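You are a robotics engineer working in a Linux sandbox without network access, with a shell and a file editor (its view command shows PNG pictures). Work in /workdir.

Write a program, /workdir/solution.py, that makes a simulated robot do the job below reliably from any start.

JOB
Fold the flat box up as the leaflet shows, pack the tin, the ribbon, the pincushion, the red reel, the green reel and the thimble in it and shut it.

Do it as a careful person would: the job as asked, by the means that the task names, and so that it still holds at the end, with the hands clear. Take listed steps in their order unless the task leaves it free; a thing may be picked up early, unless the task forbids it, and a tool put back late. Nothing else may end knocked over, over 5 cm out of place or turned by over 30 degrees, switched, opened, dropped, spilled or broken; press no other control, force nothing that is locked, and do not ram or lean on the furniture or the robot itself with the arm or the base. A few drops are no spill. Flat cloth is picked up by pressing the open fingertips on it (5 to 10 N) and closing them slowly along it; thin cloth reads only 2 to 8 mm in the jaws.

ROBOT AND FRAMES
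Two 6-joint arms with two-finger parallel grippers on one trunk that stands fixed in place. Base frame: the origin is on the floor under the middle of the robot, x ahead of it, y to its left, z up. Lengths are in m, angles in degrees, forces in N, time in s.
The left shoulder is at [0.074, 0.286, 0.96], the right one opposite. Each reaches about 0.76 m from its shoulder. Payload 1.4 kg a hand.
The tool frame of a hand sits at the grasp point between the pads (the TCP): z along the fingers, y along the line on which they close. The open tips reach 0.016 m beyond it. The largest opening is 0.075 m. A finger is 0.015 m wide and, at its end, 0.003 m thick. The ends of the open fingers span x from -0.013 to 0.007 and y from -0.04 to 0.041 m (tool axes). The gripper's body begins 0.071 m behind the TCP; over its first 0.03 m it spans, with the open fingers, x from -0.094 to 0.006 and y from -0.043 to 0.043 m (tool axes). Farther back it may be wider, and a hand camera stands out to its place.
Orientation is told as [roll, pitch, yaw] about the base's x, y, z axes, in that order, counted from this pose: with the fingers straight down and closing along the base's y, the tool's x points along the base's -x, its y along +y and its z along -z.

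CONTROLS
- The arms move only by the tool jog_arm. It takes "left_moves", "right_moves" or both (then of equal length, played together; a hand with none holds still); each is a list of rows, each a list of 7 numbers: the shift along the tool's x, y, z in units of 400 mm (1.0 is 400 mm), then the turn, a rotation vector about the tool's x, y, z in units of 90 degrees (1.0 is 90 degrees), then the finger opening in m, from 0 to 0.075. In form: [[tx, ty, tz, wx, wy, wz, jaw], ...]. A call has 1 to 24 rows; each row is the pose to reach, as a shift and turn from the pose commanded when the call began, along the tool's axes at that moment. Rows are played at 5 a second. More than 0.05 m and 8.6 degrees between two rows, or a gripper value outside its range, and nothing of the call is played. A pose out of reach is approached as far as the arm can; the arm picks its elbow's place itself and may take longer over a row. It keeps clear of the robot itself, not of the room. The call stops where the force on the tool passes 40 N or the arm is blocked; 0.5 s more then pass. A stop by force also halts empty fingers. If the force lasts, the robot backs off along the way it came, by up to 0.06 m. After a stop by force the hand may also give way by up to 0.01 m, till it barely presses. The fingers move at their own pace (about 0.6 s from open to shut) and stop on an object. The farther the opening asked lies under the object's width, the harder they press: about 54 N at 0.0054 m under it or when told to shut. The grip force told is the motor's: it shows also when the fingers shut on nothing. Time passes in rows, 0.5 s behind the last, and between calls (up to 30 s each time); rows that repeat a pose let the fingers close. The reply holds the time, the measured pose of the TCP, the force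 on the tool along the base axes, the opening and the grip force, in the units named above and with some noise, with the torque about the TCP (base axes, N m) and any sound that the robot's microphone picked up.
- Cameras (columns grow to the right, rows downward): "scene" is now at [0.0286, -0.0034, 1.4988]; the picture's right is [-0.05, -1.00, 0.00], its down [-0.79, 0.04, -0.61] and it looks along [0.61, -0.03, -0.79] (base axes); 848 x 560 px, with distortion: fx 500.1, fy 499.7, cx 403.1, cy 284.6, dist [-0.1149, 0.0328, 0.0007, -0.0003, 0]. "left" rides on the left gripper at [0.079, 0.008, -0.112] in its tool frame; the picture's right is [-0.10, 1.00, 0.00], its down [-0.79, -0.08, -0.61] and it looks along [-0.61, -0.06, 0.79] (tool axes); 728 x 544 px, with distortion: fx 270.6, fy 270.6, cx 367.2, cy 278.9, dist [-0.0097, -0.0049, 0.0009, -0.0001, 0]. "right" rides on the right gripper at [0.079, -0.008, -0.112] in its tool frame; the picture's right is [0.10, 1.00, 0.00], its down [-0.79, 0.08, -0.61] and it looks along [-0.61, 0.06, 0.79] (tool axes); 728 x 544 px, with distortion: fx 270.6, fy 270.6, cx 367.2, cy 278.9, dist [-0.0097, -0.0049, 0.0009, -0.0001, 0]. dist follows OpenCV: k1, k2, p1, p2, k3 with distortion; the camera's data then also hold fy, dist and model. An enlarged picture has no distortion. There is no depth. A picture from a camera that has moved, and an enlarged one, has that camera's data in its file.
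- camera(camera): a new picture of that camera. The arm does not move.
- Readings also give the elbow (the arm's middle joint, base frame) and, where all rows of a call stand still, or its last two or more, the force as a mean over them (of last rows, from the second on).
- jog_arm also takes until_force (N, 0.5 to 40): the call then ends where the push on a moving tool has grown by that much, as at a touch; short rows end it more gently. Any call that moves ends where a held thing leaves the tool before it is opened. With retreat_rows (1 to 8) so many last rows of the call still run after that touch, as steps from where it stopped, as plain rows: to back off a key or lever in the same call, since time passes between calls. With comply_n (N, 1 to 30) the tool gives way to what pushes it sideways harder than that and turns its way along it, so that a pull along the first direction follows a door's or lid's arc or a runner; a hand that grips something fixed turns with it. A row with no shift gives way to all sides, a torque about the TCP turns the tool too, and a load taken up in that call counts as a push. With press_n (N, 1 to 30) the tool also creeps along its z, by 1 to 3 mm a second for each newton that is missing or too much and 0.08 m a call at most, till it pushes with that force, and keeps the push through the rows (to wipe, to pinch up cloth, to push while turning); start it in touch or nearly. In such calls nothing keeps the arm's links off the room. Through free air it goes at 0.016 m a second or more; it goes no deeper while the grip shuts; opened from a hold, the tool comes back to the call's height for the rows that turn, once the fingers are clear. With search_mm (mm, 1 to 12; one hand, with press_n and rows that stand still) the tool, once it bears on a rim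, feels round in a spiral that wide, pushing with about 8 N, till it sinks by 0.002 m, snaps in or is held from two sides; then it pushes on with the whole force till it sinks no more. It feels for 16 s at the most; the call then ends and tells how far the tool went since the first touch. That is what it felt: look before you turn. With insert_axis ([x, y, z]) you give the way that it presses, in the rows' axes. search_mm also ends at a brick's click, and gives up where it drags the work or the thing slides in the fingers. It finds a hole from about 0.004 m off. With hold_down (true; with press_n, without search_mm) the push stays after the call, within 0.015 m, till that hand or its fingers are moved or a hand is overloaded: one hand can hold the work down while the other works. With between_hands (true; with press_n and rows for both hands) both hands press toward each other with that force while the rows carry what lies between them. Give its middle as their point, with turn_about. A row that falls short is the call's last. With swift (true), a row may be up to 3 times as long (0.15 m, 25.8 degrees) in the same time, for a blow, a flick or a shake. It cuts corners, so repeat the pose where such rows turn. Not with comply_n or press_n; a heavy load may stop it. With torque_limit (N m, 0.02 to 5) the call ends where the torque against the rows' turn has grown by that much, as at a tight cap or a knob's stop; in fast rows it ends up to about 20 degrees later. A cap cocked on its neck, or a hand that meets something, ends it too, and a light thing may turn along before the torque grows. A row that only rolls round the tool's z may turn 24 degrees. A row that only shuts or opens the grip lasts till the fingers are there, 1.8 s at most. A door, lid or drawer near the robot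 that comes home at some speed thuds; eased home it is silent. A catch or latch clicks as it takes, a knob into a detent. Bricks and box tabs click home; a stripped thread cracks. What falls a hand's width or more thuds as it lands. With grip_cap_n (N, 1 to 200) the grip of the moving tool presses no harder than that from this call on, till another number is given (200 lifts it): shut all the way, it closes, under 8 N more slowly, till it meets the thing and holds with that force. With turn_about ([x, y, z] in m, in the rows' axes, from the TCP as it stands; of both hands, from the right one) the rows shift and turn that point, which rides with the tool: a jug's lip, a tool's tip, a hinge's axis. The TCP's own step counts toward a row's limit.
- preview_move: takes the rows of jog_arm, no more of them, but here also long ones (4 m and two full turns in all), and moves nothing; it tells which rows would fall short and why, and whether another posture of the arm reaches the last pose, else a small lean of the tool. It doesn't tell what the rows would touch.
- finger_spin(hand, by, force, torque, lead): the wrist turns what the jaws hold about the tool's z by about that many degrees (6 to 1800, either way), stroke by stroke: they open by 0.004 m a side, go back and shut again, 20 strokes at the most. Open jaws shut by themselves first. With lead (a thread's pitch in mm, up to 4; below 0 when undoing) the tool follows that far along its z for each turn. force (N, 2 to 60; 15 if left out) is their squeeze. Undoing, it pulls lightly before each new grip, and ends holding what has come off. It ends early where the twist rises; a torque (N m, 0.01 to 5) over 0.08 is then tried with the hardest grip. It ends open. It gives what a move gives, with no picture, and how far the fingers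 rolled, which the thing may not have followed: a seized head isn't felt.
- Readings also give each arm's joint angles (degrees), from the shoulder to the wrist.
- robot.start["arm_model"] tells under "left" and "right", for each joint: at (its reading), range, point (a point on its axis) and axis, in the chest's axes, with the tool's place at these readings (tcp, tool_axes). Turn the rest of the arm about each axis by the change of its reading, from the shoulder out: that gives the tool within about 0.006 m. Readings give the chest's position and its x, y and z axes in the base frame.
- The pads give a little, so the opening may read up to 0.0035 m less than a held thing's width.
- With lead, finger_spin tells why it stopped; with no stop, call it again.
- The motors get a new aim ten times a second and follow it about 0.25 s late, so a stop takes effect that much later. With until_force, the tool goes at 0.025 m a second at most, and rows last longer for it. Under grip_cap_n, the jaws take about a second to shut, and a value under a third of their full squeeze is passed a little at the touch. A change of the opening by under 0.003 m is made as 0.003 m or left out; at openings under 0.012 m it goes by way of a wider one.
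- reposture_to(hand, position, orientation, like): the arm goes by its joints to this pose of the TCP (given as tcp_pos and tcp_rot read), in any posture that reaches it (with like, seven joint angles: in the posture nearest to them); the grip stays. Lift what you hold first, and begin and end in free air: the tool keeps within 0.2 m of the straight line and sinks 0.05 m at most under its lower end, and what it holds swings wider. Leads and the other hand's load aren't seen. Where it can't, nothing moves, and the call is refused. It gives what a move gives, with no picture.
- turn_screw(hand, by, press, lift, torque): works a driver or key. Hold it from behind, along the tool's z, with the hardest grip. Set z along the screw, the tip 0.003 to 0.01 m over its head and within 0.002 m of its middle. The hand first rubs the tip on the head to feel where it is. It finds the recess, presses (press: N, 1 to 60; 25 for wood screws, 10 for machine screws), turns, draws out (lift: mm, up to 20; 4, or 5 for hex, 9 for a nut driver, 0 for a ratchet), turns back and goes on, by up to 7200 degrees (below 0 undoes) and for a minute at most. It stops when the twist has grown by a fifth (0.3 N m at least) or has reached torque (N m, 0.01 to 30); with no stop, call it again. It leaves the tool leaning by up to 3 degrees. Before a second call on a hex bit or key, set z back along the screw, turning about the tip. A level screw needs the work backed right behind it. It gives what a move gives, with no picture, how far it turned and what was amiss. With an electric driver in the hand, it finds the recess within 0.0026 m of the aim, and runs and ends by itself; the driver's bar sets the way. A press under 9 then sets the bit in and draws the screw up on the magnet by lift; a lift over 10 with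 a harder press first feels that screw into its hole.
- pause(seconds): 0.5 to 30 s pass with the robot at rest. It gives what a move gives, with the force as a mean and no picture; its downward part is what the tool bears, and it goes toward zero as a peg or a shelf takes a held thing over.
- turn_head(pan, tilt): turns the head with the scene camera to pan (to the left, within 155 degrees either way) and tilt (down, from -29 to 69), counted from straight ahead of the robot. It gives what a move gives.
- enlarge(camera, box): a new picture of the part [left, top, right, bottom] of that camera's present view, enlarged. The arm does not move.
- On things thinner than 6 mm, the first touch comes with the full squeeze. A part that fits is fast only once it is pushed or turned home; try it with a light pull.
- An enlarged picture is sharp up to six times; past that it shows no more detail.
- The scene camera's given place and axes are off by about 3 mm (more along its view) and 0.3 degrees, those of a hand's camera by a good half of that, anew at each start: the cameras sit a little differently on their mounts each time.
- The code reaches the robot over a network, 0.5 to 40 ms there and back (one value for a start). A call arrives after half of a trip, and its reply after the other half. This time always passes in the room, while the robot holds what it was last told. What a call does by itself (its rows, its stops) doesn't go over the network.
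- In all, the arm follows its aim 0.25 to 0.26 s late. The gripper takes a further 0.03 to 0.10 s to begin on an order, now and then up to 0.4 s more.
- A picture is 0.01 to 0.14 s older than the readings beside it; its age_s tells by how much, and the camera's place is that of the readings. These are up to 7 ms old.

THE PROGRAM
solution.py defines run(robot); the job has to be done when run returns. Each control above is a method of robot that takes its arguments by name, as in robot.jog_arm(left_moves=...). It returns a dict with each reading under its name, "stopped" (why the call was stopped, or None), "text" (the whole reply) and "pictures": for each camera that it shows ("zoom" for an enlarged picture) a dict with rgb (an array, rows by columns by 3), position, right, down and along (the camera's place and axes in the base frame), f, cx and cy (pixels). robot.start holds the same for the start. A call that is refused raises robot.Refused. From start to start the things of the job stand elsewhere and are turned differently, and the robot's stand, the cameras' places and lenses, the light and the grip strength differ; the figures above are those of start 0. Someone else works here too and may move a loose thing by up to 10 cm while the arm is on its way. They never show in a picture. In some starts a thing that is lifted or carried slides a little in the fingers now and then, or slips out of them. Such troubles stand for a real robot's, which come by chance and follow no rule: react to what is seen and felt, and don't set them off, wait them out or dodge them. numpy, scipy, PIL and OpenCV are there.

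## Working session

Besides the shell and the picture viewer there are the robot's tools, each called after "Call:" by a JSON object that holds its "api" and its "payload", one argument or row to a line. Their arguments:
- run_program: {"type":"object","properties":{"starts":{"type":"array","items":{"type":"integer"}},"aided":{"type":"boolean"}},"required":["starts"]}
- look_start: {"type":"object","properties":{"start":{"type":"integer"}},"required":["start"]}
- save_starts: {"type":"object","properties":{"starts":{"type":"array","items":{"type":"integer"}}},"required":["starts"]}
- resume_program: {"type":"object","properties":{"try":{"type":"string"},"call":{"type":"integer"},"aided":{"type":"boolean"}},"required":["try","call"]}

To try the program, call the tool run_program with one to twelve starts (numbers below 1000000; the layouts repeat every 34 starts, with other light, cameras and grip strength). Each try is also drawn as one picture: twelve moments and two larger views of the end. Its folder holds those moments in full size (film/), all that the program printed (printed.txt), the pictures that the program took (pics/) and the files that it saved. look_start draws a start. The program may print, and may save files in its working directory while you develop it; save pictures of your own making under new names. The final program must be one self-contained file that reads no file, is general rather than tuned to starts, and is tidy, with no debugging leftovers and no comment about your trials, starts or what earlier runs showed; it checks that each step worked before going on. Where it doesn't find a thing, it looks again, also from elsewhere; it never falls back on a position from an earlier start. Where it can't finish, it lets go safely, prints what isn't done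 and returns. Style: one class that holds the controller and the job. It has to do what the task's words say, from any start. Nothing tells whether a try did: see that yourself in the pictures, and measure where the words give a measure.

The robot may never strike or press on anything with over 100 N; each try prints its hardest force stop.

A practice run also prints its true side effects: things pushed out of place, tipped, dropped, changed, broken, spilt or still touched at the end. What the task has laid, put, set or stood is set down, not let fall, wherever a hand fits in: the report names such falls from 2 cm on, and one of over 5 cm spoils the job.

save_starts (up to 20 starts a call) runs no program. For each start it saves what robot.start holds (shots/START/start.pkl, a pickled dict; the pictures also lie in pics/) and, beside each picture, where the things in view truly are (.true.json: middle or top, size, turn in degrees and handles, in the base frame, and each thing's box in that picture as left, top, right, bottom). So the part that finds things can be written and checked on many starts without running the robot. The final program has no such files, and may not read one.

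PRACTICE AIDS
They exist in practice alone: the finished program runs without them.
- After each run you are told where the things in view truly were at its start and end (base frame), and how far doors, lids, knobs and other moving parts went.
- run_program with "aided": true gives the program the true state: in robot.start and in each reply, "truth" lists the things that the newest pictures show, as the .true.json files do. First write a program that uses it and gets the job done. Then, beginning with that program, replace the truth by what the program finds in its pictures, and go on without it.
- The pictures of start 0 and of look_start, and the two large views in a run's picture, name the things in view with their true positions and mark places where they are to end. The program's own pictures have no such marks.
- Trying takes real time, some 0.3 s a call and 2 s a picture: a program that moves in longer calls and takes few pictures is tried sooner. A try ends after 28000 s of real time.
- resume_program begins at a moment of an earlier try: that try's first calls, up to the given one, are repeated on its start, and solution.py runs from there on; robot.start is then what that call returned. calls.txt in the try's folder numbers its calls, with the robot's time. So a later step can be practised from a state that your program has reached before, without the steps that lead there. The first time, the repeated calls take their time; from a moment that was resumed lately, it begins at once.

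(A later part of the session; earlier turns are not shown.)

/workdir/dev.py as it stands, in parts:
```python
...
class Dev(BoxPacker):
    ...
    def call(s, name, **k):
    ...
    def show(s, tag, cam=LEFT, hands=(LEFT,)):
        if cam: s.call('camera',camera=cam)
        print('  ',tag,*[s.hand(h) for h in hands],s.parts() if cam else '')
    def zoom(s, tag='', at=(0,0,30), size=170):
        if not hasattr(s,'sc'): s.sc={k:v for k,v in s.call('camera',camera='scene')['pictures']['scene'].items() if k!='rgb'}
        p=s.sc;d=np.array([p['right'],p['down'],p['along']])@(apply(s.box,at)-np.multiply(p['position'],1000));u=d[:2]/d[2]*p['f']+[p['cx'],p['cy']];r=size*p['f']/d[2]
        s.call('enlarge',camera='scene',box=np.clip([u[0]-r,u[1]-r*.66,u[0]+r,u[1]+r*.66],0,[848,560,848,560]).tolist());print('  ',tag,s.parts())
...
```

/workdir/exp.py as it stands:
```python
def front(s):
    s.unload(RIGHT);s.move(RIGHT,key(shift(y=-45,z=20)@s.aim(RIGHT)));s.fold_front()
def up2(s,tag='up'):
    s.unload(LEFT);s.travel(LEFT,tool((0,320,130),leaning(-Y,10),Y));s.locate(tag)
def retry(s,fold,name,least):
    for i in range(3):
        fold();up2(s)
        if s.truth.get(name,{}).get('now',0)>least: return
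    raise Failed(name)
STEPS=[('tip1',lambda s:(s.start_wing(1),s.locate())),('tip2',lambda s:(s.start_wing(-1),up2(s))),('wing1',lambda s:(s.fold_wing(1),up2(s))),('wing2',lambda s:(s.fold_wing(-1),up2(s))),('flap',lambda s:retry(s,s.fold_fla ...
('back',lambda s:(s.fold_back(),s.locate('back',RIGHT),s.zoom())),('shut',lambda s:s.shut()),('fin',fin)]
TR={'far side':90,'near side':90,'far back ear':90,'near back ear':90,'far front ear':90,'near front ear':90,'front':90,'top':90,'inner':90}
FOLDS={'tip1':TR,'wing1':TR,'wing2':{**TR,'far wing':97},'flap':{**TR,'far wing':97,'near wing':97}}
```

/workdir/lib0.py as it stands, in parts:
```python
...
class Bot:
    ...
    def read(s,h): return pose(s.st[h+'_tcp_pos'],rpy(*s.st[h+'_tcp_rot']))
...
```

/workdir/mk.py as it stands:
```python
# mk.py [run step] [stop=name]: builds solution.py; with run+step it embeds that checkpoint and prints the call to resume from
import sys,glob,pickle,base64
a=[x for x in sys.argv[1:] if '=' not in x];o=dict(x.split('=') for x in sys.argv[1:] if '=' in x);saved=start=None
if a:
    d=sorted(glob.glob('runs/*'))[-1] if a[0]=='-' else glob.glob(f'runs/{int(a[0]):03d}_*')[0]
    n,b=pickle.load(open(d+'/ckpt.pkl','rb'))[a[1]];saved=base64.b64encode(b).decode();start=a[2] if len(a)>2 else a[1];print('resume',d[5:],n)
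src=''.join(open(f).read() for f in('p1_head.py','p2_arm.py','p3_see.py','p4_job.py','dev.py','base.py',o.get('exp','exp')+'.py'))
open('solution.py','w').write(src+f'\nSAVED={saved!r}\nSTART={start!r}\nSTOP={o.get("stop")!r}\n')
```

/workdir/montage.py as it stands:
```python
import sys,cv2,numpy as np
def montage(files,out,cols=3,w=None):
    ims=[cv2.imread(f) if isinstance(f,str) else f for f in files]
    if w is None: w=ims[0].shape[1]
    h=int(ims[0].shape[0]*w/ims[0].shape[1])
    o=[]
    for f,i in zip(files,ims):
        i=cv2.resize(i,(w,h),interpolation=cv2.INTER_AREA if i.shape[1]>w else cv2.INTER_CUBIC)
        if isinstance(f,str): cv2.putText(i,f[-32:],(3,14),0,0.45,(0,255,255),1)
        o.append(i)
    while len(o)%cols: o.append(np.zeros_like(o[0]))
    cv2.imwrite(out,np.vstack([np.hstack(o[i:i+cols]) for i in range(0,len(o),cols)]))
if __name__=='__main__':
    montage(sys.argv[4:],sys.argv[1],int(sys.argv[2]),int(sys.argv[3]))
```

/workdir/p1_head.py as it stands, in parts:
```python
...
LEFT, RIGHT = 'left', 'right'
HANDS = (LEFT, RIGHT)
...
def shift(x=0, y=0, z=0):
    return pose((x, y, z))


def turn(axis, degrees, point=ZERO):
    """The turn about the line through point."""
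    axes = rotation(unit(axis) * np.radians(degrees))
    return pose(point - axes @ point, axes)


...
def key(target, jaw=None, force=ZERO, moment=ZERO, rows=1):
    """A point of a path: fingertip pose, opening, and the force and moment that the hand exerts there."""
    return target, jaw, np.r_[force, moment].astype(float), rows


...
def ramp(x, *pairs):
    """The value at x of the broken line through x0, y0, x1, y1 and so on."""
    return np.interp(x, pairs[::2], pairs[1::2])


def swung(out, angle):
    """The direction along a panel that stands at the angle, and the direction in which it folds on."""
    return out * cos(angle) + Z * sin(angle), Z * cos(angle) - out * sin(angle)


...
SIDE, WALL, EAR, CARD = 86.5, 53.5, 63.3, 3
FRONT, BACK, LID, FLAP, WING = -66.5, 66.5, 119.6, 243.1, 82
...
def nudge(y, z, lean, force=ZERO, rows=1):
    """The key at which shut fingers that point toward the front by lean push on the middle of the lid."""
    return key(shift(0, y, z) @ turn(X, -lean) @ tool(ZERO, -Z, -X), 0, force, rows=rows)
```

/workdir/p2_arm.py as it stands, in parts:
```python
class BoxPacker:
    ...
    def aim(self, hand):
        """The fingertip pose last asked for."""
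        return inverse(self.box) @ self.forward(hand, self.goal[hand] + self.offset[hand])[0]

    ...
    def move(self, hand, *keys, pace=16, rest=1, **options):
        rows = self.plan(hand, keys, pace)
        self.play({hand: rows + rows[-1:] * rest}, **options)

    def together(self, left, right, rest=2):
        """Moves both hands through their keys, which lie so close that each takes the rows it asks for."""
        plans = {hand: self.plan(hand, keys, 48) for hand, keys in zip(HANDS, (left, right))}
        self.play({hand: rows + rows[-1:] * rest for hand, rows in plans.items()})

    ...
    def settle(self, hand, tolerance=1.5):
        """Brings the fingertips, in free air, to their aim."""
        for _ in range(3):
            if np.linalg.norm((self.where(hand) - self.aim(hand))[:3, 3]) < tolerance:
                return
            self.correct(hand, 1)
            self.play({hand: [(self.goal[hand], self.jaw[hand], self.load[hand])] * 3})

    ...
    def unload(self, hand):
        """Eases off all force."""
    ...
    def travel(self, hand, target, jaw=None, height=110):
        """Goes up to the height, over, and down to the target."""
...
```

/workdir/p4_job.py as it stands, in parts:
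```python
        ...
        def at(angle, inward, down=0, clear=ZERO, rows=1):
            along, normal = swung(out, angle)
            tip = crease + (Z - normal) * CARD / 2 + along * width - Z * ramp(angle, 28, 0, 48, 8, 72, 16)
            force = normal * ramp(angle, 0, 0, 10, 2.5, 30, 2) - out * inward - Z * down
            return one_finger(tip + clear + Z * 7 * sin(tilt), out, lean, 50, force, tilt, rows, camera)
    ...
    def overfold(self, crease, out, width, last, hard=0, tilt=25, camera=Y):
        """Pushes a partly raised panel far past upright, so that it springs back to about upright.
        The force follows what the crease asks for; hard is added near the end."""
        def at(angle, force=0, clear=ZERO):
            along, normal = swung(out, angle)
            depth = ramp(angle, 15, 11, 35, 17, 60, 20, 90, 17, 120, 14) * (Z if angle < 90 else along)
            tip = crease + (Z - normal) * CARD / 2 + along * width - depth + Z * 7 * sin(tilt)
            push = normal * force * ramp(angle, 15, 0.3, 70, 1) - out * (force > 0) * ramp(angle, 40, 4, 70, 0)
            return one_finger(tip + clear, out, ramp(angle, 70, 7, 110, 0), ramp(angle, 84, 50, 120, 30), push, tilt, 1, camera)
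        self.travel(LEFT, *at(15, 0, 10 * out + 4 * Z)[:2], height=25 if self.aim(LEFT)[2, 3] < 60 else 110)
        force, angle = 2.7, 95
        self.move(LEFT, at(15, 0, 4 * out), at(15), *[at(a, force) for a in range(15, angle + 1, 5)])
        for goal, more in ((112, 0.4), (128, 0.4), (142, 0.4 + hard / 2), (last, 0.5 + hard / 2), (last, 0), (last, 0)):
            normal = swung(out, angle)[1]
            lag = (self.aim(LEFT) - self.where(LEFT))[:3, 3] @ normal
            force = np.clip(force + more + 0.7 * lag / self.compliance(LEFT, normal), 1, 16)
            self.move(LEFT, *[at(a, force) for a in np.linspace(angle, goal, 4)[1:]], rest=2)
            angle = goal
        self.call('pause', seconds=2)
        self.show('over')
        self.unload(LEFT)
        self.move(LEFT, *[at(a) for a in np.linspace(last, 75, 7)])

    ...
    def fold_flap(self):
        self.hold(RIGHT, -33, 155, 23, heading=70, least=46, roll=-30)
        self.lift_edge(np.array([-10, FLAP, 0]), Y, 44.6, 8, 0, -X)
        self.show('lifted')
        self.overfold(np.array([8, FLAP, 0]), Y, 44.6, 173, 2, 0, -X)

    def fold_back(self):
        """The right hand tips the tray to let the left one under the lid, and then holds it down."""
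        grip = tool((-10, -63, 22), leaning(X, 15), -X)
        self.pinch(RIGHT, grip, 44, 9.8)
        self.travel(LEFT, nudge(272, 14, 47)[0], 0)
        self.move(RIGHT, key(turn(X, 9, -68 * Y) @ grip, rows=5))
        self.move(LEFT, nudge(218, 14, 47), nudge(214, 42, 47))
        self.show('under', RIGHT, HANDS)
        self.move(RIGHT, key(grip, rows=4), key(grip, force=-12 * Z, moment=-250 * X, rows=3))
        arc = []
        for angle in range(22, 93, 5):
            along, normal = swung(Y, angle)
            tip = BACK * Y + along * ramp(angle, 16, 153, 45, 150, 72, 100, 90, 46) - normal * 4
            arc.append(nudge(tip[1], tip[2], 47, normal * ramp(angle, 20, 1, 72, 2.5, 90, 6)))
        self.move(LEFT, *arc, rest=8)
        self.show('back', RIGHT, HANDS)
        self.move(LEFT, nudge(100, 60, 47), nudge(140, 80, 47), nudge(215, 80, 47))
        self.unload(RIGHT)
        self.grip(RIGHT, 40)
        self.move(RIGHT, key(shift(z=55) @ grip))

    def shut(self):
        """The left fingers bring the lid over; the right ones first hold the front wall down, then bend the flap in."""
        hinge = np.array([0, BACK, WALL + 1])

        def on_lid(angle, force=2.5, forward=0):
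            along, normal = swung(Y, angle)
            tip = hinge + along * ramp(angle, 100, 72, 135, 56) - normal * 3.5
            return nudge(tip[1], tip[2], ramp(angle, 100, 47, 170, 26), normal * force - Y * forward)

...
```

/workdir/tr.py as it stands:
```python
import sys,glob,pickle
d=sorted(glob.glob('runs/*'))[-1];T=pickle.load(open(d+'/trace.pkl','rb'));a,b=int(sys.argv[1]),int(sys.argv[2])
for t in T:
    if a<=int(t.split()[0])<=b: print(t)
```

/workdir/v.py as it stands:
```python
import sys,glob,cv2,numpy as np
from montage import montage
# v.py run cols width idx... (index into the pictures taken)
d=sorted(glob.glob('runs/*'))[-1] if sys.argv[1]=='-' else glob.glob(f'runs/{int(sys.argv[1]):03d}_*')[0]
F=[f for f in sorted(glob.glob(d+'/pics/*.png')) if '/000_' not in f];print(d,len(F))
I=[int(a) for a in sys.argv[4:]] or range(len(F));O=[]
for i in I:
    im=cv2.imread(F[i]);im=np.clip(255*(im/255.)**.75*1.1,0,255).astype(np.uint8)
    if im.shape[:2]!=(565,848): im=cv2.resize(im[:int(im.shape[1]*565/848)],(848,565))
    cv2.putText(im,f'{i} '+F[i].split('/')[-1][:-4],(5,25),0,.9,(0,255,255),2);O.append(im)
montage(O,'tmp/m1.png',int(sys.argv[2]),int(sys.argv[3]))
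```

```bash
cd /workdir && python3 tr.py 582 599; tail -8 runs/052_start19/calls.txt | cut -c1-250; grep -n "j l" /dev/null; python3 - <<'E'
import pickle
T=pickle.load(open('runs/050_start19/trace.pkl','rb'))
for t in T:
    if 570<=int(t.split()[0])<=590: print(t)
E
```

```text
584 j r(-26,159,19.1) e(7,5,10) w0.0 f(-2,-4,0) q[ 64 72 49  6 84 -39]
586 j r(-12,-64,41.6) e(-2,-1,-1) w43.5 f(0,1,2) q[ 50 57 60 49 101 44]
588 j r(-12,-63,22.1) e(-2,0,0) w43.5 f(-0,-1,2) q[ 50 58 62 45 101 45]
590 j r(-12,-64,21.8) e(-2,-1,-0) w8.6 f(-4,-4,3) q[ 50 58 62 45 101 45]
592 j l(-4,273,34.7) e(-4,1,-3) w0.0 f(-1,-1,2) q[-30 67 60 83 52 -45]
594 j l(-1,274,8.9) e(-1,2,-5) w0.0 f(-5,-3,2) q[-30 71 58 80 52 -45]
596 j r(-11,-67,23.1) e(-1,-0,1) w8.6 f(3,4,1) q[47 51 76 32 95 43]
598 j l(-4,254,6.0) e(-4,40,-36) w0.0 f(-5,-4,2) q[-29 69 63 77 50 -43] STOP
592 628.0 s jog_arm
593 628.1 s preview_move
594 629.2 s jog_arm
595 629.2 s preview_move
596 631.0 s jog_arm
597 631.0 s preview_move
598 632.1 s jog_arm
599 632.9 s reposture_to
572 j r(-26,158,19.1) e(7,3,10) w0.0 f(0,0,1) q[ 63 73 48  8 84 -39]
574 j r(-11,-63,43.5) e(-1,-0,1) w43.5 f(-1,0,1) q[ 49 58 58 50 101 44]
576 j r(-11,-63,23.1) e(-1,0,1) w43.5 f(1,1,2) q[ 49 59 60 46 101 44]
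578 j r(-11,-63,22.9) e(-1,0,1) w8.6 f(-1,-0,5) q[ 49 59 60 46 101 44]
580 j l(-8,270,30.6) e(-8,-2,-7) w0.0 f(-4,-4,1) q[-30 69 57 84 51 -45]
582 j l(0,275,8.0) e(0,3,-6) w0.0 f(-2,-2,2) q[-30 72 55 81 51 -45]
584 j r(-11,-67,24.4) e(-1,-1,2) w8.6 f(4,5,2) q[47 52 75 32 95 43]
586 j l(-2,220,35.0) e(-2,6,-7) w0.0 f(4,6,-2) q[-24 60 73 70 49 -37]
589 j r(-14,-65,19.5) e(-4,-2,-3) w8.6 f(-2,-3,14) q[ 49 59 61 46 100 43]
```

```bash
cd /workdir && python3 - <<'E'
s=open('p4_job.py').read()
s=s.replace('''        self.travel(LEFT, nudge(272, 14, 47)[0], 0)
        self.move(RIGHT, key(turn(X, 9, -68 * Y) @ grip, rows=5))
        self.move(LEFT, nudge(218, 14, 47), nudge(214, 42, 47))
''','''        self.travel(LEFT, nudge(272, 22, 47)[0], 0)
        self.settle(LEFT, 3)
        self.move(RIGHT, key(turn(X, 12, -68 * Y) @ grip, rows=5))
        self.move(LEFT, nudge(218, 24, 47), nudge(212, 50, 47))
''')
open('p4_job.py','w').write(s)
E
python3 mk.py 52 back && python3 dry.py
```

```text
resume 052_start19 582
  back     cmd 54/601 slip 60/584 cplate 50/582 hands 77/584 low 26/582/r far 526/606 
  shut     cmd 26/631 slip 24/643 cplate 104/618 hands 48/640 low 81/622/r far 520/624 
  fin      cmd 153/653 slip 151/653 cplate 97/653 hands 170/653 low 164/653/r far 499/655 
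```

Call:
{"api": "resume_program", "payload": {
  "try": "052_start19",
  "call": 582,
  "aided": true
}}

```text
start 19: the program ran to its end; ended at 702 s after 89 calls; force stops 0; side effects: none; picture: runs/053_start19/film.png
truly, at the start (base frame, m): flat box middle [0.356, 0.097, 0.741], turned -3.0 degrees; tin middle [0.455, -0.147, 0.75], turned -59.0 degrees; flat box inside top [0.356, 0.099, 0.743], turned -3.0 degrees; ribbon middle [0.536, -0.123, 0.75], turned -149.0 degrees; pincushion middle [0.611, -0.041, 0.754], turned -13.0 degrees; red reel middle [0.578, -0.215, 0.755], turned -128.0 degrees; green reel middle [0.695, -0.074, 0.755], turned -25.0 degrees; thimble middle [0.322, -0.168, 0.751], turned -140.0 degrees; flat box left side middle [0.243, 0.103, 0.741], turned to -0.0 degrees (shut 90.0, open 0.0); flat box back wall middle [0.361, 0.19, 0.741], turned to -0.0 degrees (shut 90.0, open 0.0); flat box left back ear middle [0.249, 0.196, 0.741], turned to 0.0 degrees (shut 90.0, open 0.0); flat box front wall middle [0.351, 0.004, 0.741], turned to -0.0 degrees (shut 90.0, open 0.0); flat box left front ear middle [0.238, 0.011, 0.741], turned to -0.0 degrees (shut 90.0, open 0.0); flat box wall top middle [0.349, -0.026, 0.741], turned to -0.0 degrees (shut 90.0, open 0.0); flat box right side middle [0.469, 0.091, 0.741], turned to -0.0 degrees (shut 90.0, open 0.0); flat box inner wall middle [0.347, -0.055, 0.741], turned to -0.0 degrees (shut 90.0, open 0.0)
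truly, at the end (base frame, m): flat box middle [0.425, 0.132, 0.741], turned -1.0 degrees; tin middle [0.455, -0.147, 0.75], turned -59.0 degrees; flat box inside top [0.425, 0.134, 0.743], turned -1.0 degrees; ribbon middle [0.536, -0.123, 0.75], turned -149.0 degrees; pincushion middle [0.611, -0.041, 0.754], turned -13.0 degrees; red reel middle [0.578, -0.215, 0.755], turned -128.0 degrees; green reel middle [0.695, -0.074, 0.755], turned -25.0 degrees; thimble middle [0.322, -0.168, 0.751], turned -140.0 degrees; flat box left lid wing middle [0.346, 0.196, 0.839], turned to 95.2 degrees (shut 90.0, open 0.0); flat box lid middle [0.426, 0.214, 0.842], turned to 55.3 degrees (shut 90.0, open 0.0); flat box left back ear middle [0.369, 0.196, 0.767], turned to 89.8 degrees (shut 90.0, open 0.0); flat box back wall middle [0.426, 0.215, 0.762], turned to 51.2 degrees (shut 90.0, open 0.0); flat box lid flap middle [0.426, 0.178, 0.89], turned to 102.0 degrees (shut 90.0, open 0.0); flat box right lid wing middle [0.505, 0.194, 0.839], turned to 96.9 degrees (shut 90.0, open 0.0); flat box right back ear middle [0.483, 0.195, 0.768], turned to 88.8 degrees (shut 90.0, open 0.0); taped thread box middle [0.06, 0.846, 0.917], turned 0.0 degrees
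truly, parts that move: flat box left side turns from 90 (shut) to 0 (open) degrees: -0 at the start, -0 to 91.4 on the way, 91.4 at the end; flat box back wall turns from 90 (shut) to 0 (open) degrees: -0 at the start, -0.3 to 90.6 on the way, 51.2 at the end; flat box left back ear turns from 90 (shut) to 0 (open) degrees: 0 at the start, 0 to 92.7 on the way, 89.8 at the end; flat box front wall turns from 90 (shut) to 0 (open) degrees: -0 at the start, -0 to 90.4 on the way, 89.5 at the end; flat box left front ear turns from 90 (shut) to 0 (open) degrees: -0 at the start, -0 to 89.9 on the way, 89.6 at the end; flat box wall top turns from 90 (shut) to 0 (open) degrees: -0 at the start, -0 to 81.2 on the way, 80.7 at the end; flat box right side turns from 90 (shut) to 0 (open) degrees: -0 at the start, -0 to 88.9 on the way, 88.8 at the end; flat box inner wall turns from 90 (shut) to 0 (open) degrees: -0 at the start, -0 to 100.3 on the way, 98.4 at the end
# back 582 t614
   under l(-1,217,51.2) e(-1,5,1) w0.0 f(5,5,-2) r(-9,-71,23.7) e(1,-3,1) w8.6 f(3,4,-0) iw=100 fw=90 wt=80 lfe=90 lf=102 l=4 ls=91 llw=95 box(4,2,14 y0 t11)
   back l(-0,67,59.8) e(-0,-2,14) w0.0 f(0,8,4) r(-14,-70,18.9) e(-4,-7,-3) w8.6 f(-1,-2,15) iw=100 fw=90 wt=81 lfe=90 bw=91 l=8 lbe=92 rbe=93 box(6,-1,1 y0 t0)
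   back wt=80 lf=102 iw=99 fw=90 lfe=90 llw=95 ls=91 box(9,3,1 y0 t0)
    wt=80 lf=102 iw=99 fw=90 lfe=90 llw=95 ls=91 box(0,0,1 y0 t0)
# shut 623 t652
   half l(-3,21,90.6) e(-3,-4,-2) w0.0 f(1,2,4) r(-7,-59,48.3) e(-7,-1,-9) w0.0 f(-0,-1,10) wt=81 l=52 iw=98 fw=90 lf=102 lfe=90 llw=95 bw=90 rlw=97 box(0,0,1 y0 t0)
   in l(-3,9,68.2) e(-3,-4,-2) w0.0 f(-6,4,4) r(-2,-57,65.0) e(-2,-1,2) w0.0 f(-0,-1,2) l=76 lf=135 wt=81 iw=98 fw=90 bw=90 lfe=90 llw=95 lbe=90 box(0,-1,1 y-1 t0)
    l=76 lf=135 wt=81 iw=98 fw=90 bw=90 lfe=90 llw=95 lbe=90 box(0,-1,1 y-1 t0)
   down l(-2,7,50.5) e(-2,-3,-8) w0.0 f(-2,0,9) r(1,-126,84.6) e(1,-1,-0) w0.0 f(5,2,-3) l=93 bw=90 wt=81 lf=102 lbe=90 iw=98 llw=95 rbe=92 box(1,-3,1 y-1 t0)
   pressed l(-2,7,50.1) e(-2,-3,-8) w0.0 f(-2,1,9) r(-14,-61,39.2) e(-14,-13,-19) w0.0 f(2,2,22) wt=81 l=93 iw=98 fw=90 lf=104 lfe=90 bw=91 lbe=93 llw=95 box(0,-3,1 y-1 t0)
   left off l(-1,73,145.2) e(-1,2,-3) w0.0 f(-1,-1,-3) r(-14,-61,39.1) e(-14,-13,-19) w0.0 f(2,2,23) wt=81 iw=98 fw=90 lf=105 l=94 lfe=90 llw=95 ls=91 rlw=97 box(0,-3,1 y-1 t0)
   free l(-1,73,146.3) e(-1,2,-2) w0.0 f(-0,-0,-3) r(1,-108,113.5) e(1,0,-4) w0.0 f(5,3,0) lf=102 l=55 wt=81 llw=95 fw=90 iw=98 rlw=97 lfe=90 box(2,-3,1 y-1 t0)
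# fin 666 t695
    llw=95 l=55 lbe=90 bw=51 lf=102 rlw=97 rbe=89 box(2,-3,1 y-1 t0)
# end 671 t702
```

```bash
cd /workdir; python3 - <<'E'
s=open('p4_job.py').read()
s=s.replace('''        force, angle = 2.7, 95
        self.move(LEFT, at(15, 0, 4 * out), at(15), *[at(a, force) for a in range(15, angle + 1, 5)])
        for goal, more in ((112, 0.4), (128, 0.4), (142, 0.4 + hard / 2), (last, 0.5 + hard / 2), (last, 0), (last, 0)):
''','''        force, angle = 2.7, min(95, last - 15)
        self.move(LEFT, at(15, 0, 4 * out), at(15), *[at(a, force) for a in np.linspace(15, angle, 17)])
        steps = ((112, 0.4), (128, 0.4), (142, 0.4 + hard / 2)) if last > 142 else ()
        for goal, more in (*steps, (last, 0.5 + hard / 2), (last, 0), (last, 0)):
''')
s=s.replace("*[at(a) for a in np.linspace(last, 75, 7)])","*[at(a) for a in np.linspace(last, last * 0.6 - 18, 7)])")
s=s.replace("Y, 44.6, 173, 2, 0, -X)","Y, 44.6, 92, 0, 0, -X)")
i=s.index('    def shut(self):')
s=s[:i]+'''    def shut(self, tuck=106):
        """The left fingers bring the lid over; the right ones first hold the front wall down, then bend the flap in."""
        hinge = np.array([0, BACK, WALL + 1])

        def on_lid(angle, force=2.5, forward=0):
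            along, normal = swung(Y, angle)
            tip = hinge + along * ramp(angle, 90, 72, 130, 42) - normal * 3.5
            return nudge(tip[1], tip[2], ramp(angle, 100, 47, 170, 32), normal * force + along * forward)

        def on_flap(angle, bend, clear=0):
            along, normal = swung(Y, angle + bend)
            tip = hinge + swung(Y, angle)[0] * (FLAP - LID) + along * 29 - normal * (3.5 + clear)
            return nudge(tip[1], tip[2], ramp(bend, 55, -28, 100, -48), (normal - along / 4) * max(0, bend - 53) * 0.13)
        self.travel(RIGHT, nudge(-58, 70, -50)[0], 0)
        self.settle(RIGHT)
        self.move(RIGHT, nudge(-58, 57, -50, rows=2), nudge(-58, 57, -50, -10 * Z + 2 * Y, rows=4))
        self.travel(LEFT, nudge(215, 110, 47)[0], 0)
        self.move(LEFT, nudge(140, 118, 47, -Y), *[on_lid(angle, ramp(angle, 90, 2.5, 138, 3.5)) for angle in range(72, 139, 6)])
        self.show('half', RIGHT, HANDS)
        self.move(RIGHT, nudge(-64, 66, -50, rows=4), nudge(-108, 95, -50), nudge(-105, 150, -35), on_flap(138, 53, 20))
        self.settle(RIGHT, 2.5)
        self.zoom()
        self.move(RIGHT, on_flap(138, 53, 8))

        def both(path):
            self.together([on_lid(angle, ramp(bend, 53, 3.5, 70, 2.7, 90, 4, 106, 8), ramp(bend, 53, 0, 106, 4)) for angle, bend in path],
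                          [on_flap(angle, bend) for angle, bend in path])
        both(np.linspace((138, 53), (145, 80), 8))
        self.show('bent', RIGHT, HANDS)
        both(np.linspace((145, 80), (150, tuck), 8))
        self.show('bent', RIGHT, HANDS)
        self.zoom()
        both(np.linspace((150, tuck), (168, tuck - 2), 10))
        self.show('in', RIGHT, HANDS)
        self.zoom()
        self.together([on_lid(168, 6, 0)[:3] + (5,)], [nudge(-72, 64, -48, rows=5)])
        self.move(RIGHT, nudge(-85, 105, -40))
        self.show('let go', RIGHT, HANDS)
        self.unload(LEFT)
        self.move(LEFT, key(shift(z=15) @ self.aim(LEFT), rows=4), key(shift(y=80, z=80) @ self.aim(LEFT)))
        self.show('left off', RIGHT, HANDS)
        self.move(RIGHT, nudge(-42, 100, -22), nudge(-42, 80, -22, -2 * Z, 3), nudge(-48, 57, -22, -3 * Z, 6), rest=5)
        self.show('pressed', RIGHT, HANDS)
        self.unload(RIGHT)
        self.move(RIGHT, key(shift(z=15) @ self.aim(RIGHT), rows=4), key(shift(y=-60, z=60) @ self.aim(RIGHT)))
        self.show('free', RIGHT, HANDS)
        for _ in range(2):
            self.call('pause', seconds=30)
            self.show('later', RIGHT, ())
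'''
open('p4_job.py','w').write(s)
s=open('exp.py').read()
s=s.replace("'lid flap',90","'lid flap',35")
open('exp.py','w').write(s)
E
python3 mk.py 52 flap && python3 dry.py
```

```text
resume 052_start19 519
  flap     cmd 68/521 slip 10/535 cplate 35/533 hands 42/537 low 26/527/r far 534/563 card 1/519/r:unload<travel 
  back     cmd 54/588 slip 65/571 cplate 51/569 hands 80/571 low 26/569/r far 526/593 card -3/575/r:grip<pinch 
  shut     cmd 24/624:together<both slip 43/624 cplate 104/605 hands 74/624 low 78/628/r far 520/611 card 20/628/r 
  fin      cmd 189/654 slip 185/654 cplate 97/654 hands 203/654 low 173/654/r far 499/656 card 103/654/r 
```

Call:
{"api": "resume_program", "payload": {
  "try": "052_start19",
  "call": 519,
  "aided": true
}}

```text
start 19: the program ran to its end; ended at 764 s after 164 calls; force stops 0; side effects: none; picture: runs/054_start19/film.png
truly, at the start (base frame, m): flat box middle [0.356, 0.097, 0.741], turned -3.0 degrees; tin middle [0.455, -0.147, 0.75], turned -59.0 degrees; flat box inside top [0.356, 0.099, 0.743], turned -3.0 degrees; ribbon middle [0.536, -0.123, 0.75], turned -149.0 degrees; pincushion middle [0.611, -0.041, 0.754], turned -13.0 degrees; red reel middle [0.578, -0.215, 0.755], turned -128.0 degrees; green reel middle [0.695, -0.074, 0.755], turned -25.0 degrees; thimble middle [0.322, -0.168, 0.751], turned -140.0 degrees; flat box left side middle [0.243, 0.103, 0.741], turned to -0.0 degrees (shut 90.0, open 0.0); flat box back wall middle [0.361, 0.19, 0.741], turned to -0.0 degrees (shut 90.0, open 0.0); flat box left back ear middle [0.249, 0.196, 0.741], turned to 0.0 degrees (shut 90.0, open 0.0); flat box front wall middle [0.351, 0.004, 0.741], turned to -0.0 degrees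 (shut 90.0, open 0.0); flat box left front ear middle [0.238, 0.011, 0.741], turned to -0.0 degrees (shut 90.0, open 0.0); flat box wall top middle [0.349, -0.026, 0.741], turned to -0.0 degrees (shut 90.0, open 0.0); flat box right side middle [0.469, 0.091, 0.741], turned to -0.0 degrees (shut 90.0, open 0.0); flat box inner wall middle [0.347, -0.055, 0.741], turned to -0.0 degrees (shut 90.0, open 0.0)
truly, at the end (base frame, m): flat box middle [0.417, 0.128, 0.742], turned 0.0 degrees; tin middle [0.455, -0.147, 0.75], turned -59.0 degrees; flat box inside top [0.417, 0.13, 0.743], turned 0.0 degrees; ribbon middle [0.536, -0.123, 0.75], turned -149.0 degrees; pincushion middle [0.611, -0.041, 0.754], turned -13.0 degrees; red reel middle [0.578, -0.215, 0.755], turned -128.0 degrees; green reel middle [0.695, -0.074, 0.755], turned -25.0 degrees; thimble middle [0.322, -0.168, 0.751], turned -140.0 degrees; flat box lid flap middle [0.418, 0.388, 0.755], turned to 39.1 degrees (shut 90.0, open 0.0); flat box left lid wing middle [0.338, 0.313, 0.761], turned to 95.2 degrees (shut 90.0, open 0.0); flat box lid middle [0.418, 0.31, 0.742], turned to 0.0 degrees (shut 90.0, open 0.0); flat box right lid wing middle [0.497, 0.312, 0.761], turned to 97.0 degrees (shut 90.0, open 0.0); flat box back wall middle [0.418, 0.222, 0.742], turned to -0.0 degrees (shut 90.0, open 0.0); flat box left back ear middle [0.361, 0.192, 0.767], turned to 89.5 degrees (shut 90.0, open 0.0); flat box right back ear middle [0.475, 0.193, 0.769], turned to 87.2 degrees (shut 90.0, open 0.0); taped thread box middle [0.06, 0.846, 0.917], turned 0.0 degrees
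truly, parts that move: flat box left side turns from 90 (shut) to 0 (open) degrees: -0 at the start, -0 to 91.4 on the way, 91.4 at the end; flat box back wall turns from 90 (shut) to 0 (open) degrees: -0 at the start, -0.3 to -0 on the way, -0 at the end; flat box left back ear turns from 90 (shut) to 0 (open) degrees: 0 at the start, 0 to 89.7 on the way, 89.5 at the end; flat box front wall turns from 90 (shut) to 0 (open) degrees: -0 at the start, -0 to 90.3 on the way, 89.6 at the end; flat box left front ear turns from 90 (shut) to 0 (open) degrees: -0 at the start, -0 to 89.8 on the way, 89.6 at the end; flat box wall top turns from 90 (shut) to 0 (open) degrees: -0 at the start, -0 to 81.2 on the way, 80 at the end; flat box right side turns from 90 (shut) to 0 (open) degrees: -0 at the start, -0 to 88.9 on the way, 88.8 at the end; flat box inner wall turns from 90 (shut) to 0 (open) degrees: -0 at the start, -0 to 100.6 on the way, 99.1 at the end
l(-8,251,40.6) e(2,-7,8) w50.2 f(-4,-2,-0) lf=34 llw=95 lbe=90 rlw=97 rbe=87 ls=91 box(1,1,2 y0 t0)
   over l(3,222,22.7) e(-5,1,-8) w45.4 f(4,5,-4) lf=87 llw=95 lbe=90 rlw=97 rbe=87 ls=91 box(1,1,2 y0 t0)
   up llw=95 lbe=90 lf=49 rlw=97 rbe=87 ls=91 box(1,1,2 y0 t0)
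# back 576 t609
   under l(6,214,49.0) e(6,2,-1) w0.0 f(3,2,-0) r(-11,-74,21.8) e(-1,-6,-1) w8.6 f(4,4,-2) iw=101 fw=90 wt=80 lf=39 lfe=90 l=-3 rlw=97 ls=91 box(0,-1,14 y1 t10)
   back l(2,53,57.1) e(2,-16,11) w0.0 f(1,0,1) r(-16,-72,16.0) e(-6,-9,-6) w8.6 f(1,0,12) iw=100 fw=90 wt=80 lfe=90 lbe=90 rbe=87 ls=91 box(3,-2,1 y0 t0)
   back wt=80 iw=99 fw=90 lfe=90 lf=39 ls=91 rlw=97 box(4,-2,2 y0 t0)
    wt=80 iw=99 fw=90 lfe=90 lf=39 ls=91 rlw=97 box(0,0,2 y0 t0)
# shut 619 t648
   half l(-4,35,80.3) e(-4,-3,-5) w0.0 f(-0,1,2) r(-6,-59,48.9) e(-6,-1,-8) w0.0 f(-0,-1,9) wt=80 iw=99 fw=90 lfe=90 lbe=90 rbe=87 ls=91 rs=89 box(-1,0,1 y0 t0)
    lbe=90 rbe=87 wt=80 ls=91 rs=89 iw=99 fw=90 lfe=90 box(-1,-1,2 y0 t0)
   bent l(-4,26,79.5) e(-4,-8,-2) w0.0 f(1,1,2) r(-5,-50,93.5) e(-5,8,-14) w0.0 f(7,4,-2) wt=80 iw=99 fw=90 lbe=90 lfe=90 rbe=87 ls=91 rs=89 box(-1,-1,2 y0 t0)
   bent l(-9,14,70.5) e(-9,-18,-8) w0.0 f(-0,1,2) r(-1,-27,97.4) e(-1,23,8) w0.0 f(-1,-1,1) wt=80 iw=99 lbe=90 fw=90 rbe=87 ls=91 lfe=90 rs=89 box(-1,-1,2 y0 t0)
    wt=80 iw=99 lbe=90 fw=90 rbe=87 ls=91 lfe=90 rs=89 box(-1,-1,2 y0 t0)
   in l(-8,18,52.4) e(-8,-8,-14) w0.0 f(0,1,1) r(1,-28,76.7) e(1,28,26) w0.0 f(-0,0,2) wt=80 iw=99 fw=90 lbe=90 rbe=87 lfe=90 ls=91 rs=89 box(-1,-1,2 y0 t0)
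    wt=80 iw=99 fw=90 lbe=90 rbe=87 lfe=90 ls=91 rs=89 box(-1,-1,2 y0 t0)
   let go l(-6,31,46.5) e(-6,5,-20) w0.0 f(1,-1,0) r(1,-85,99.2) e(1,0,-6) w0.0 f(-0,-1,-2) wt=80 lbe=90 rbe=87 fw=90 iw=99 ls=91 rs=89 lfe=90 box(-2,-2,2 y0 t0)
   left off l(-1,107,142.5) e(-1,1,-4) w0.0 f(-0,-1,-3) r(1,-85,99.3) e(1,-0,-6) w0.0 f(-2,-2,-2) wt=80 fw=90 iw=99 lfe=90 rs=89 lbe=90 ls=91 rbe=87 box(-2,-2,2 y0 t0)
   pressed l(-1,107,143.3) e(-1,1,-3) w0.0 f(0,-1,-2) r(-8,-55,39.3) e(-8,-7,-18) w0.0 f(1,0,2) wt=80 iw=99 fw=90 lfe=90 ls=91 rs=89 lbe=90 rbe=87 box(-2,-2,2 y0 t0)
   free l(-1,107,143.8) e(-1,1,-3) w0.0 f(-1,1,-2) r(-1,-109,111.4) e(-1,-1,-6) w0.0 f(5,4,0) wt=80 fw=90 iw=99 lfe=90 rbe=87 lbe=90 ls=91 box(-2,-2,2 y0 t0)
   later wt=80 fw=90 iw=99 lfe=90 rbe=87 lbe=90 ls=91 box(-2,-2,2 y0 t0)
   later wt=80 fw=90 iw=99 lfe=90 rbe=87 lbe=90 ls=91 box(-2,-2,2 y0 t0)
# fin 678 t757
    lf=39 llw=95 rlw=97 lbe=90 rbe=87 box(-2,-2,2 y0 t0)
# end 683 t764
```

```bash
cd /workdir && python3 v.py - 3 520 3 4 5 6 7; python3 tr.py 576 606
```

```text
runs/054_start19 24
578 j r(-28,159,19.5) e(6,5,11) w0.0 f(-3,-5,-1) q[ 64 72 49  8 85 -38]
580 j r(-13,-63,40.1) e(-3,0,-3) w43.5 f(0,-1,2) q[ 50 57 60 49 101 44]
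582 j r(-13,-62,17.7) e(-3,1,-4) w43.5 f(0,-0,2) q[ 50 59 61 45 101 45]
584 j r(-11,-64,18.2) e(-1,-1,-4) w43.5 f(-4,-3,0) q[ 50 59 62 45 101 44]
586 j r(-11,-64,19.0) e(-1,-1,-3) w43.5 f(1,0,0) q[ 50 59 62 45 101 44]
588 j r(-12,-65,19.9) e(-2,-2,-2) w43.5 f(0,0,-2) q[ 50 59 61 46 101 44]
590 j r(-12,-66,19.8) e(-2,-3,-2) w8.6 f(-4,-3,1) q[ 50 59 61 46 101 44]
592 j l(-3,271,42.5) e(-3,-1,-1) w0.0 f(-2,-0,1) q[-30 66 59 84 51 -45]
594 j l(-7,268,20.4) e(-7,-4,-2) w0.0 f(-5,-3,2) q[-30 69 59 82 51 -45]
596 j l(2,272,21.6) e(2,0,-0) w0.0 f(-5,-3,1) q[-30 69 58 81 50 -45]
598 j r(-11,-77,21.0) e(-1,-9,-2) w8.6 f(4,6,-2) q[46 50 80 29 93 41]
600 j l(6,214,49.0) e(6,2,-1) w0.0 f(3,2,-0) q[-24 57 75 70 47 -36]
603 j r(-16,-72,16.0) e(-6,-9,-6) w8.6 f(2,1,12) q[ 49 59 62 46 101 43]
605 j l(2,53,57.2) e(2,-16,11) w0.0 f(-0,-0,2) q[-3 46 97 42 38 -9]
```

View /workdir/tmp/m1.png

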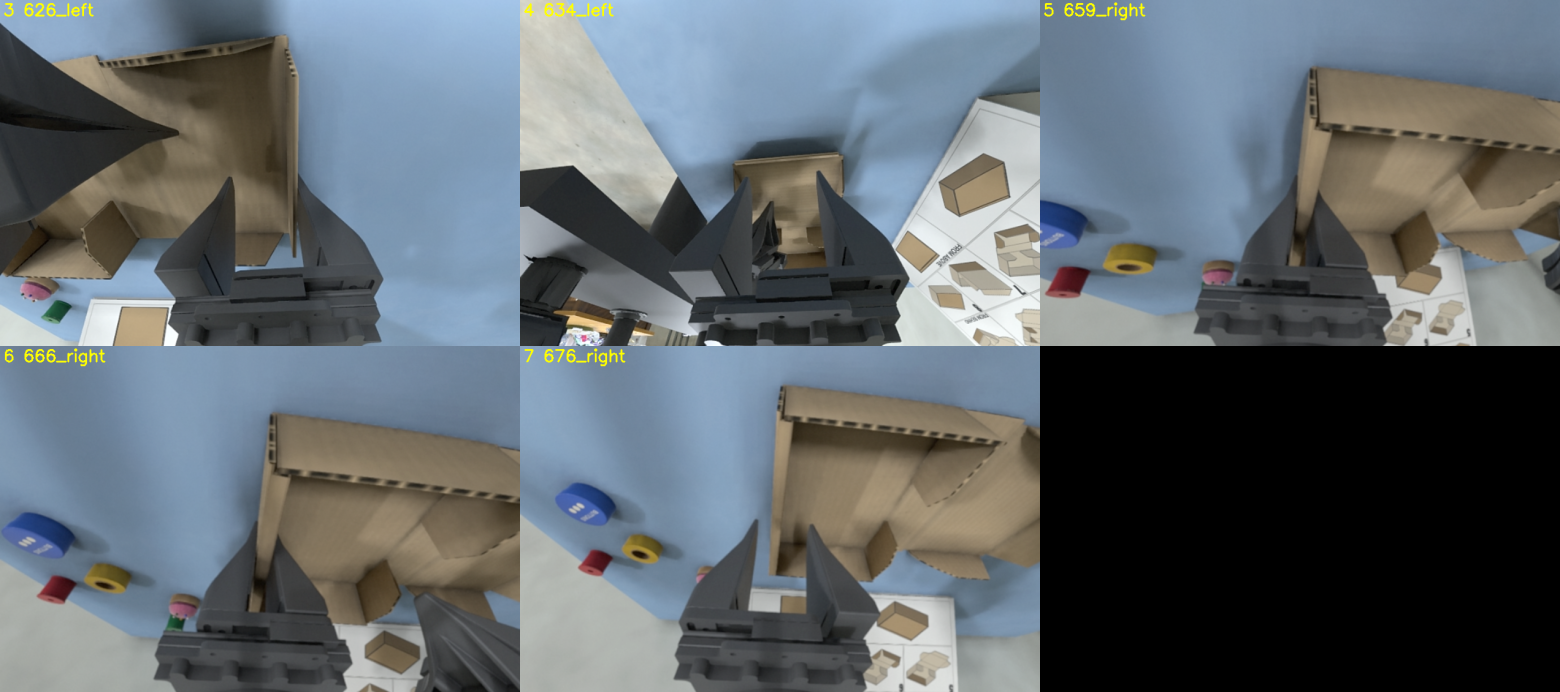

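```bash
cd /workdir && sed -i 's/nudge(272, 22, 47)/nudge(300, 22, 47)/' p4_job.py && sed -i "s/('back',lambda s:(s.fold_back(),s.locate('back',RIGHT),s.zoom()))/('back',lambda s:(s.fold_back(),s.locate('back',RIGHT)))/" exp.py && python3 mk.py 54 back && python3 dry.py
```

```text
resume 054_start19 576
  back     cmd 54/595 slip 59/578 cplate 49/576 hands 76/578 low 26/576/r far 527/600 
  shut     cmd 24/630:together<both slip 43/630 cplate 105/610 hands 74/630 low 78/634/r far 521/616 
  fin      cmd 189/660 slip 185/660 cplate 97/660 hands 203/660 low 173/660/r far 500/662 
```

Call:
{"api": "resume_program", "payload": {
  "try": "054_start19",
  "call": 576,
  "aided": true
}}

```text
start 19: the program ran to its end; ended at 761 s after 102 calls; force stops 0; side effects: none; picture: runs/055_start19/film.png
truly, at the start (base frame, m): flat box middle [0.356, 0.097, 0.741], turned -3.0 degrees; tin middle [0.455, -0.147, 0.75], turned -59.0 degrees; flat box inside top [0.356, 0.099, 0.743], turned -3.0 degrees; ribbon middle [0.536, -0.123, 0.75], turned -149.0 degrees; pincushion middle [0.611, -0.041, 0.754], turned -13.0 degrees; red reel middle [0.578, -0.215, 0.755], turned -128.0 degrees; green reel middle [0.695, -0.074, 0.755], turned -25.0 degrees; thimble middle [0.322, -0.168, 0.751], turned -140.0 degrees; flat box left side middle [0.243, 0.103, 0.741], turned to -0.0 degrees (shut 90.0, open 0.0); flat box back wall middle [0.361, 0.19, 0.741], turned to -0.0 degrees (shut 90.0, open 0.0); flat box left back ear middle [0.249, 0.196, 0.741], turned to 0.0 degrees (shut 90.0, open 0.0); flat box front wall middle [0.351, 0.004, 0.741], turned to -0.0 degrees (shut 90.0, open 0.0); flat box left front ear middle [0.238, 0.011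, 0.741], turned to -0.0 degrees (shut 90.0, open 0.0); flat box wall top middle [0.349, -0.026, 0.741], turned to -0.0 degrees (shut 90.0, open 0.0); flat box right side middle [0.469, 0.091, 0.741], turned to -0.0 degrees (shut 90.0, open 0.0); flat box inner wall middle [0.347, -0.055, 0.741], turned to -0.0 degrees (shut 90.0, open 0.0)
truly, at the end (base frame, m): flat box middle [0.41, 0.142, 0.742], turned -2.0 degrees; tin middle [0.455, -0.147, 0.75], turned -59.0 degrees; flat box inside top [0.41, 0.144, 0.743], turned -2.0 degrees; ribbon middle [0.536, -0.123, 0.75], turned -149.0 degrees; pincushion middle [0.611, -0.041, 0.754], turned -13.0 degrees; red reel middle [0.578, -0.215, 0.755], turned -128.0 degrees; green reel middle [0.695, -0.074, 0.755], turned -25.0 degrees; thimble middle [0.322, -0.168, 0.751], turned -140.0 degrees; flat box left lid wing middle [0.332, 0.215, 0.842], turned to 95.1 degrees (shut 90.0, open 0.0); flat box lid middle [0.413, 0.232, 0.843], turned to 49.9 degrees (shut 90.0, open 0.0); flat box lid flap middle [0.412, 0.204, 0.918], turned to 39.7 degrees (shut 90.0, open 0.0); flat box left back ear middle [0.356, 0.207, 0.767], turned to 90.1 degrees (shut 90.0, open 0.0); flat box back wall middle [0.413, 0.226, 0.762], turned to 50.3 degrees (shut 90.0, open 0.0); flat box right lid wing middle [0.492, 0.21, 0.842], turned to 96.9 degrees (shut 90.0, open 0.0); flat box right back ear middle [0.47, 0.205, 0.768], turned to 88.4 degrees (shut 90.0, open 0.0); flat box left side middle [0.325, 0.145, 0.768], turned to 91.4 degrees (shut 90.0, open 0.0)
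truly, parts that move: flat box left side turns from 90 (shut) to 0 (open) degrees: -0 at the start, -0 to 91.4 on the way, 91.4 at the end; flat box back wall turns from 90 (shut) to 0 (open) degrees: -0 at the start, -0 to 90.5 on the way, 50.3 at the end; flat box left back ear turns from 90 (shut) to 0 (open) degrees: 0 at the start, 0 to 90.2 on the way, 90.1 at the end; flat box front wall turns from 90 (shut) to 0 (open) degrees: -0 at the start, -0 to 90.4 on the way, 89.6 at the end; flat box left front ear turns from 90 (shut) to 0 (open) degrees: -0 at the start, -0 to 89.9 on the way, 89.6 at the end; flat box wall top turns from 90 (shut) to 0 (open) degrees: -0 at the start, -0 to 80.3 on the way, 80.3 at the end; flat box right side turns from 90 (shut) to 0 (open) degrees: -0 at the start, -0 to 89.1 on the way, 89.1 at the end; flat box inner wall turns from 90 (shut) to 0 (open) degrees: -0 at the start, -0 to 100.7 on the way, 98.8 at the end
# back 576 t609
   under l(-3,214,44.9) e(-3,2,-5) w0.0 f(4,3,-2) r(-8,-75,23.6) e(2,-8,1) w8.6 f(3,4,-3) iw=101 fw=90 wt=80 lfe=90 lf=50 l=2 ls=91 llw=95 rlw=97 box(5,-3,19 y1 t11)
   back l(-4,63,51.8) e(-4,-6,6) w0.0 f(0,7,6) r(-15,-75,14.7) e(-5,-12,-7) w8.6 f(3,1,11) iw=100 fw=90 wt=80 bw=90 lfe=90 lbe=90 rbe=90 ls=91 box(4,-6,1 y0 t0)
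   back wt=79 lf=49 iw=100 fw=90 lfe=90 ls=91 llw=95 rlw=97 box(4,-1,1 y0 t0)
# shut 615 t647
   half l(-3,33,87.7) e(-3,-5,3) w0.0 f(1,2,3) r(-7,-59,48.6) e(-7,-1,-8) w0.0 f(-0,-0,10) wt=80 l=46 iw=99 fw=90 lf=49 bw=90 llw=95 rlw=97 lbe=90 rbe=90 box(0,0,1 y0 t0)
    l=47 lf=49 bw=90 llw=95 lbe=90 rlw=97 rbe=90 wt=80 box(-1,-1,1 y0 t0)
   bent l(-1,28,82.3) e(-1,-6,1) w0.0 f(1,2,3) r(-7,-58,96.2) e(-7,-0,-11) w0.0 f(5,2,0) lf=62 l=64 wt=80 iw=99 fw=90 bw=90 rlw=97 llw=95 box(-8,16,1 y-1 t0)
   bent l(-4,15,74.9) e(-4,-17,-4) w0.0 f(0,2,3) r(-2,-32,97.9) e(-2,19,9) w0.0 f(-1,-1,1) l=74 lf=50 wt=80 iw=99 fw=90 rlw=97 bw=90 llw=95 box(-10,18,1 y-1 t0)
    l=74 lf=50 wt=80 iw=99 fw=90 rlw=97 bw=90 llw=95 box(-10,18,1 y-1 t0)
   in l(-5,12,61.3) e(-5,-14,-5) w0.0 f(-0,0,5) r(-0,-32,75.3) e(-0,25,24) w0.0 f(-1,-0,2) l=84 wt=80 lf=42 iw=99 fw=90 bw=90 rlw=97 lfe=90 box(-11,17,1 y-1 t0)
    l=84 wt=80 lf=42 iw=99 fw=90 bw=90 rlw=97 lfe=90 box(-11,17,1 y-1 t0)
   let go l(-4,16,59.9) e(-4,-10,-7) w0.0 f(1,-2,4) r(0,-88,101.5) e(0,-3,-3) w0.0 f(-0,0,-1) l=86 wt=80 lf=36 iw=99 bw=90 rlw=97 fw=90 llw=95 box(-11,17,1 y-1 t0)
   left off l(-1,105,144.4) e(-1,-1,-2) w0.0 f(-1,0,-2) r(-0,-88,102.0) e(-0,-3,-3) w0.0 f(0,1,-2) lf=40 l=50 wt=80 fw=90 iw=99 rlw=97 llw=95 lfe=90 box(-9,12,2 y-2 t0)
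   pressed l(-1,105,145.0) e(-1,-1,-2) w0.0 f(0,-1,-2) r(-5,-50,47.5) e(-5,-2,-9) w0.0 f(2,3,5) wt=80 iw=99 fw=90 lf=40 l=50 lfe=90 rlw=97 llw=95 box(-9,12,2 y-2 t0)
   free l(-1,106,145.5) e(-1,-1,-1) w0.0 f(1,0,-2) r(-0,-108,113.8) e(-0,0,-3) w0.0 f(6,4,-0) lf=40 l=50 wt=80 rlw=97 llw=95 fw=90 iw=99 lfe=90 box(-9,11,2 y-2 t0)
   later lf=40 l=50 wt=80 rlw=97 llw=95 fw=90 iw=99 lfe=90 box(-9,11,2 y-2 t0)
   later lf=40 l=50 wt=80 rlw=97 llw=95 fw=90 iw=99 lfe=90 box(-9,11,2 y-2 t0)
# fin 673 t755
    llw=95 l=50 lf=40 lbe=90 bw=50 rlw=97 rbe=88 ls=91 box(-9,11,2 y-2 t0)
# end 678 t762
```

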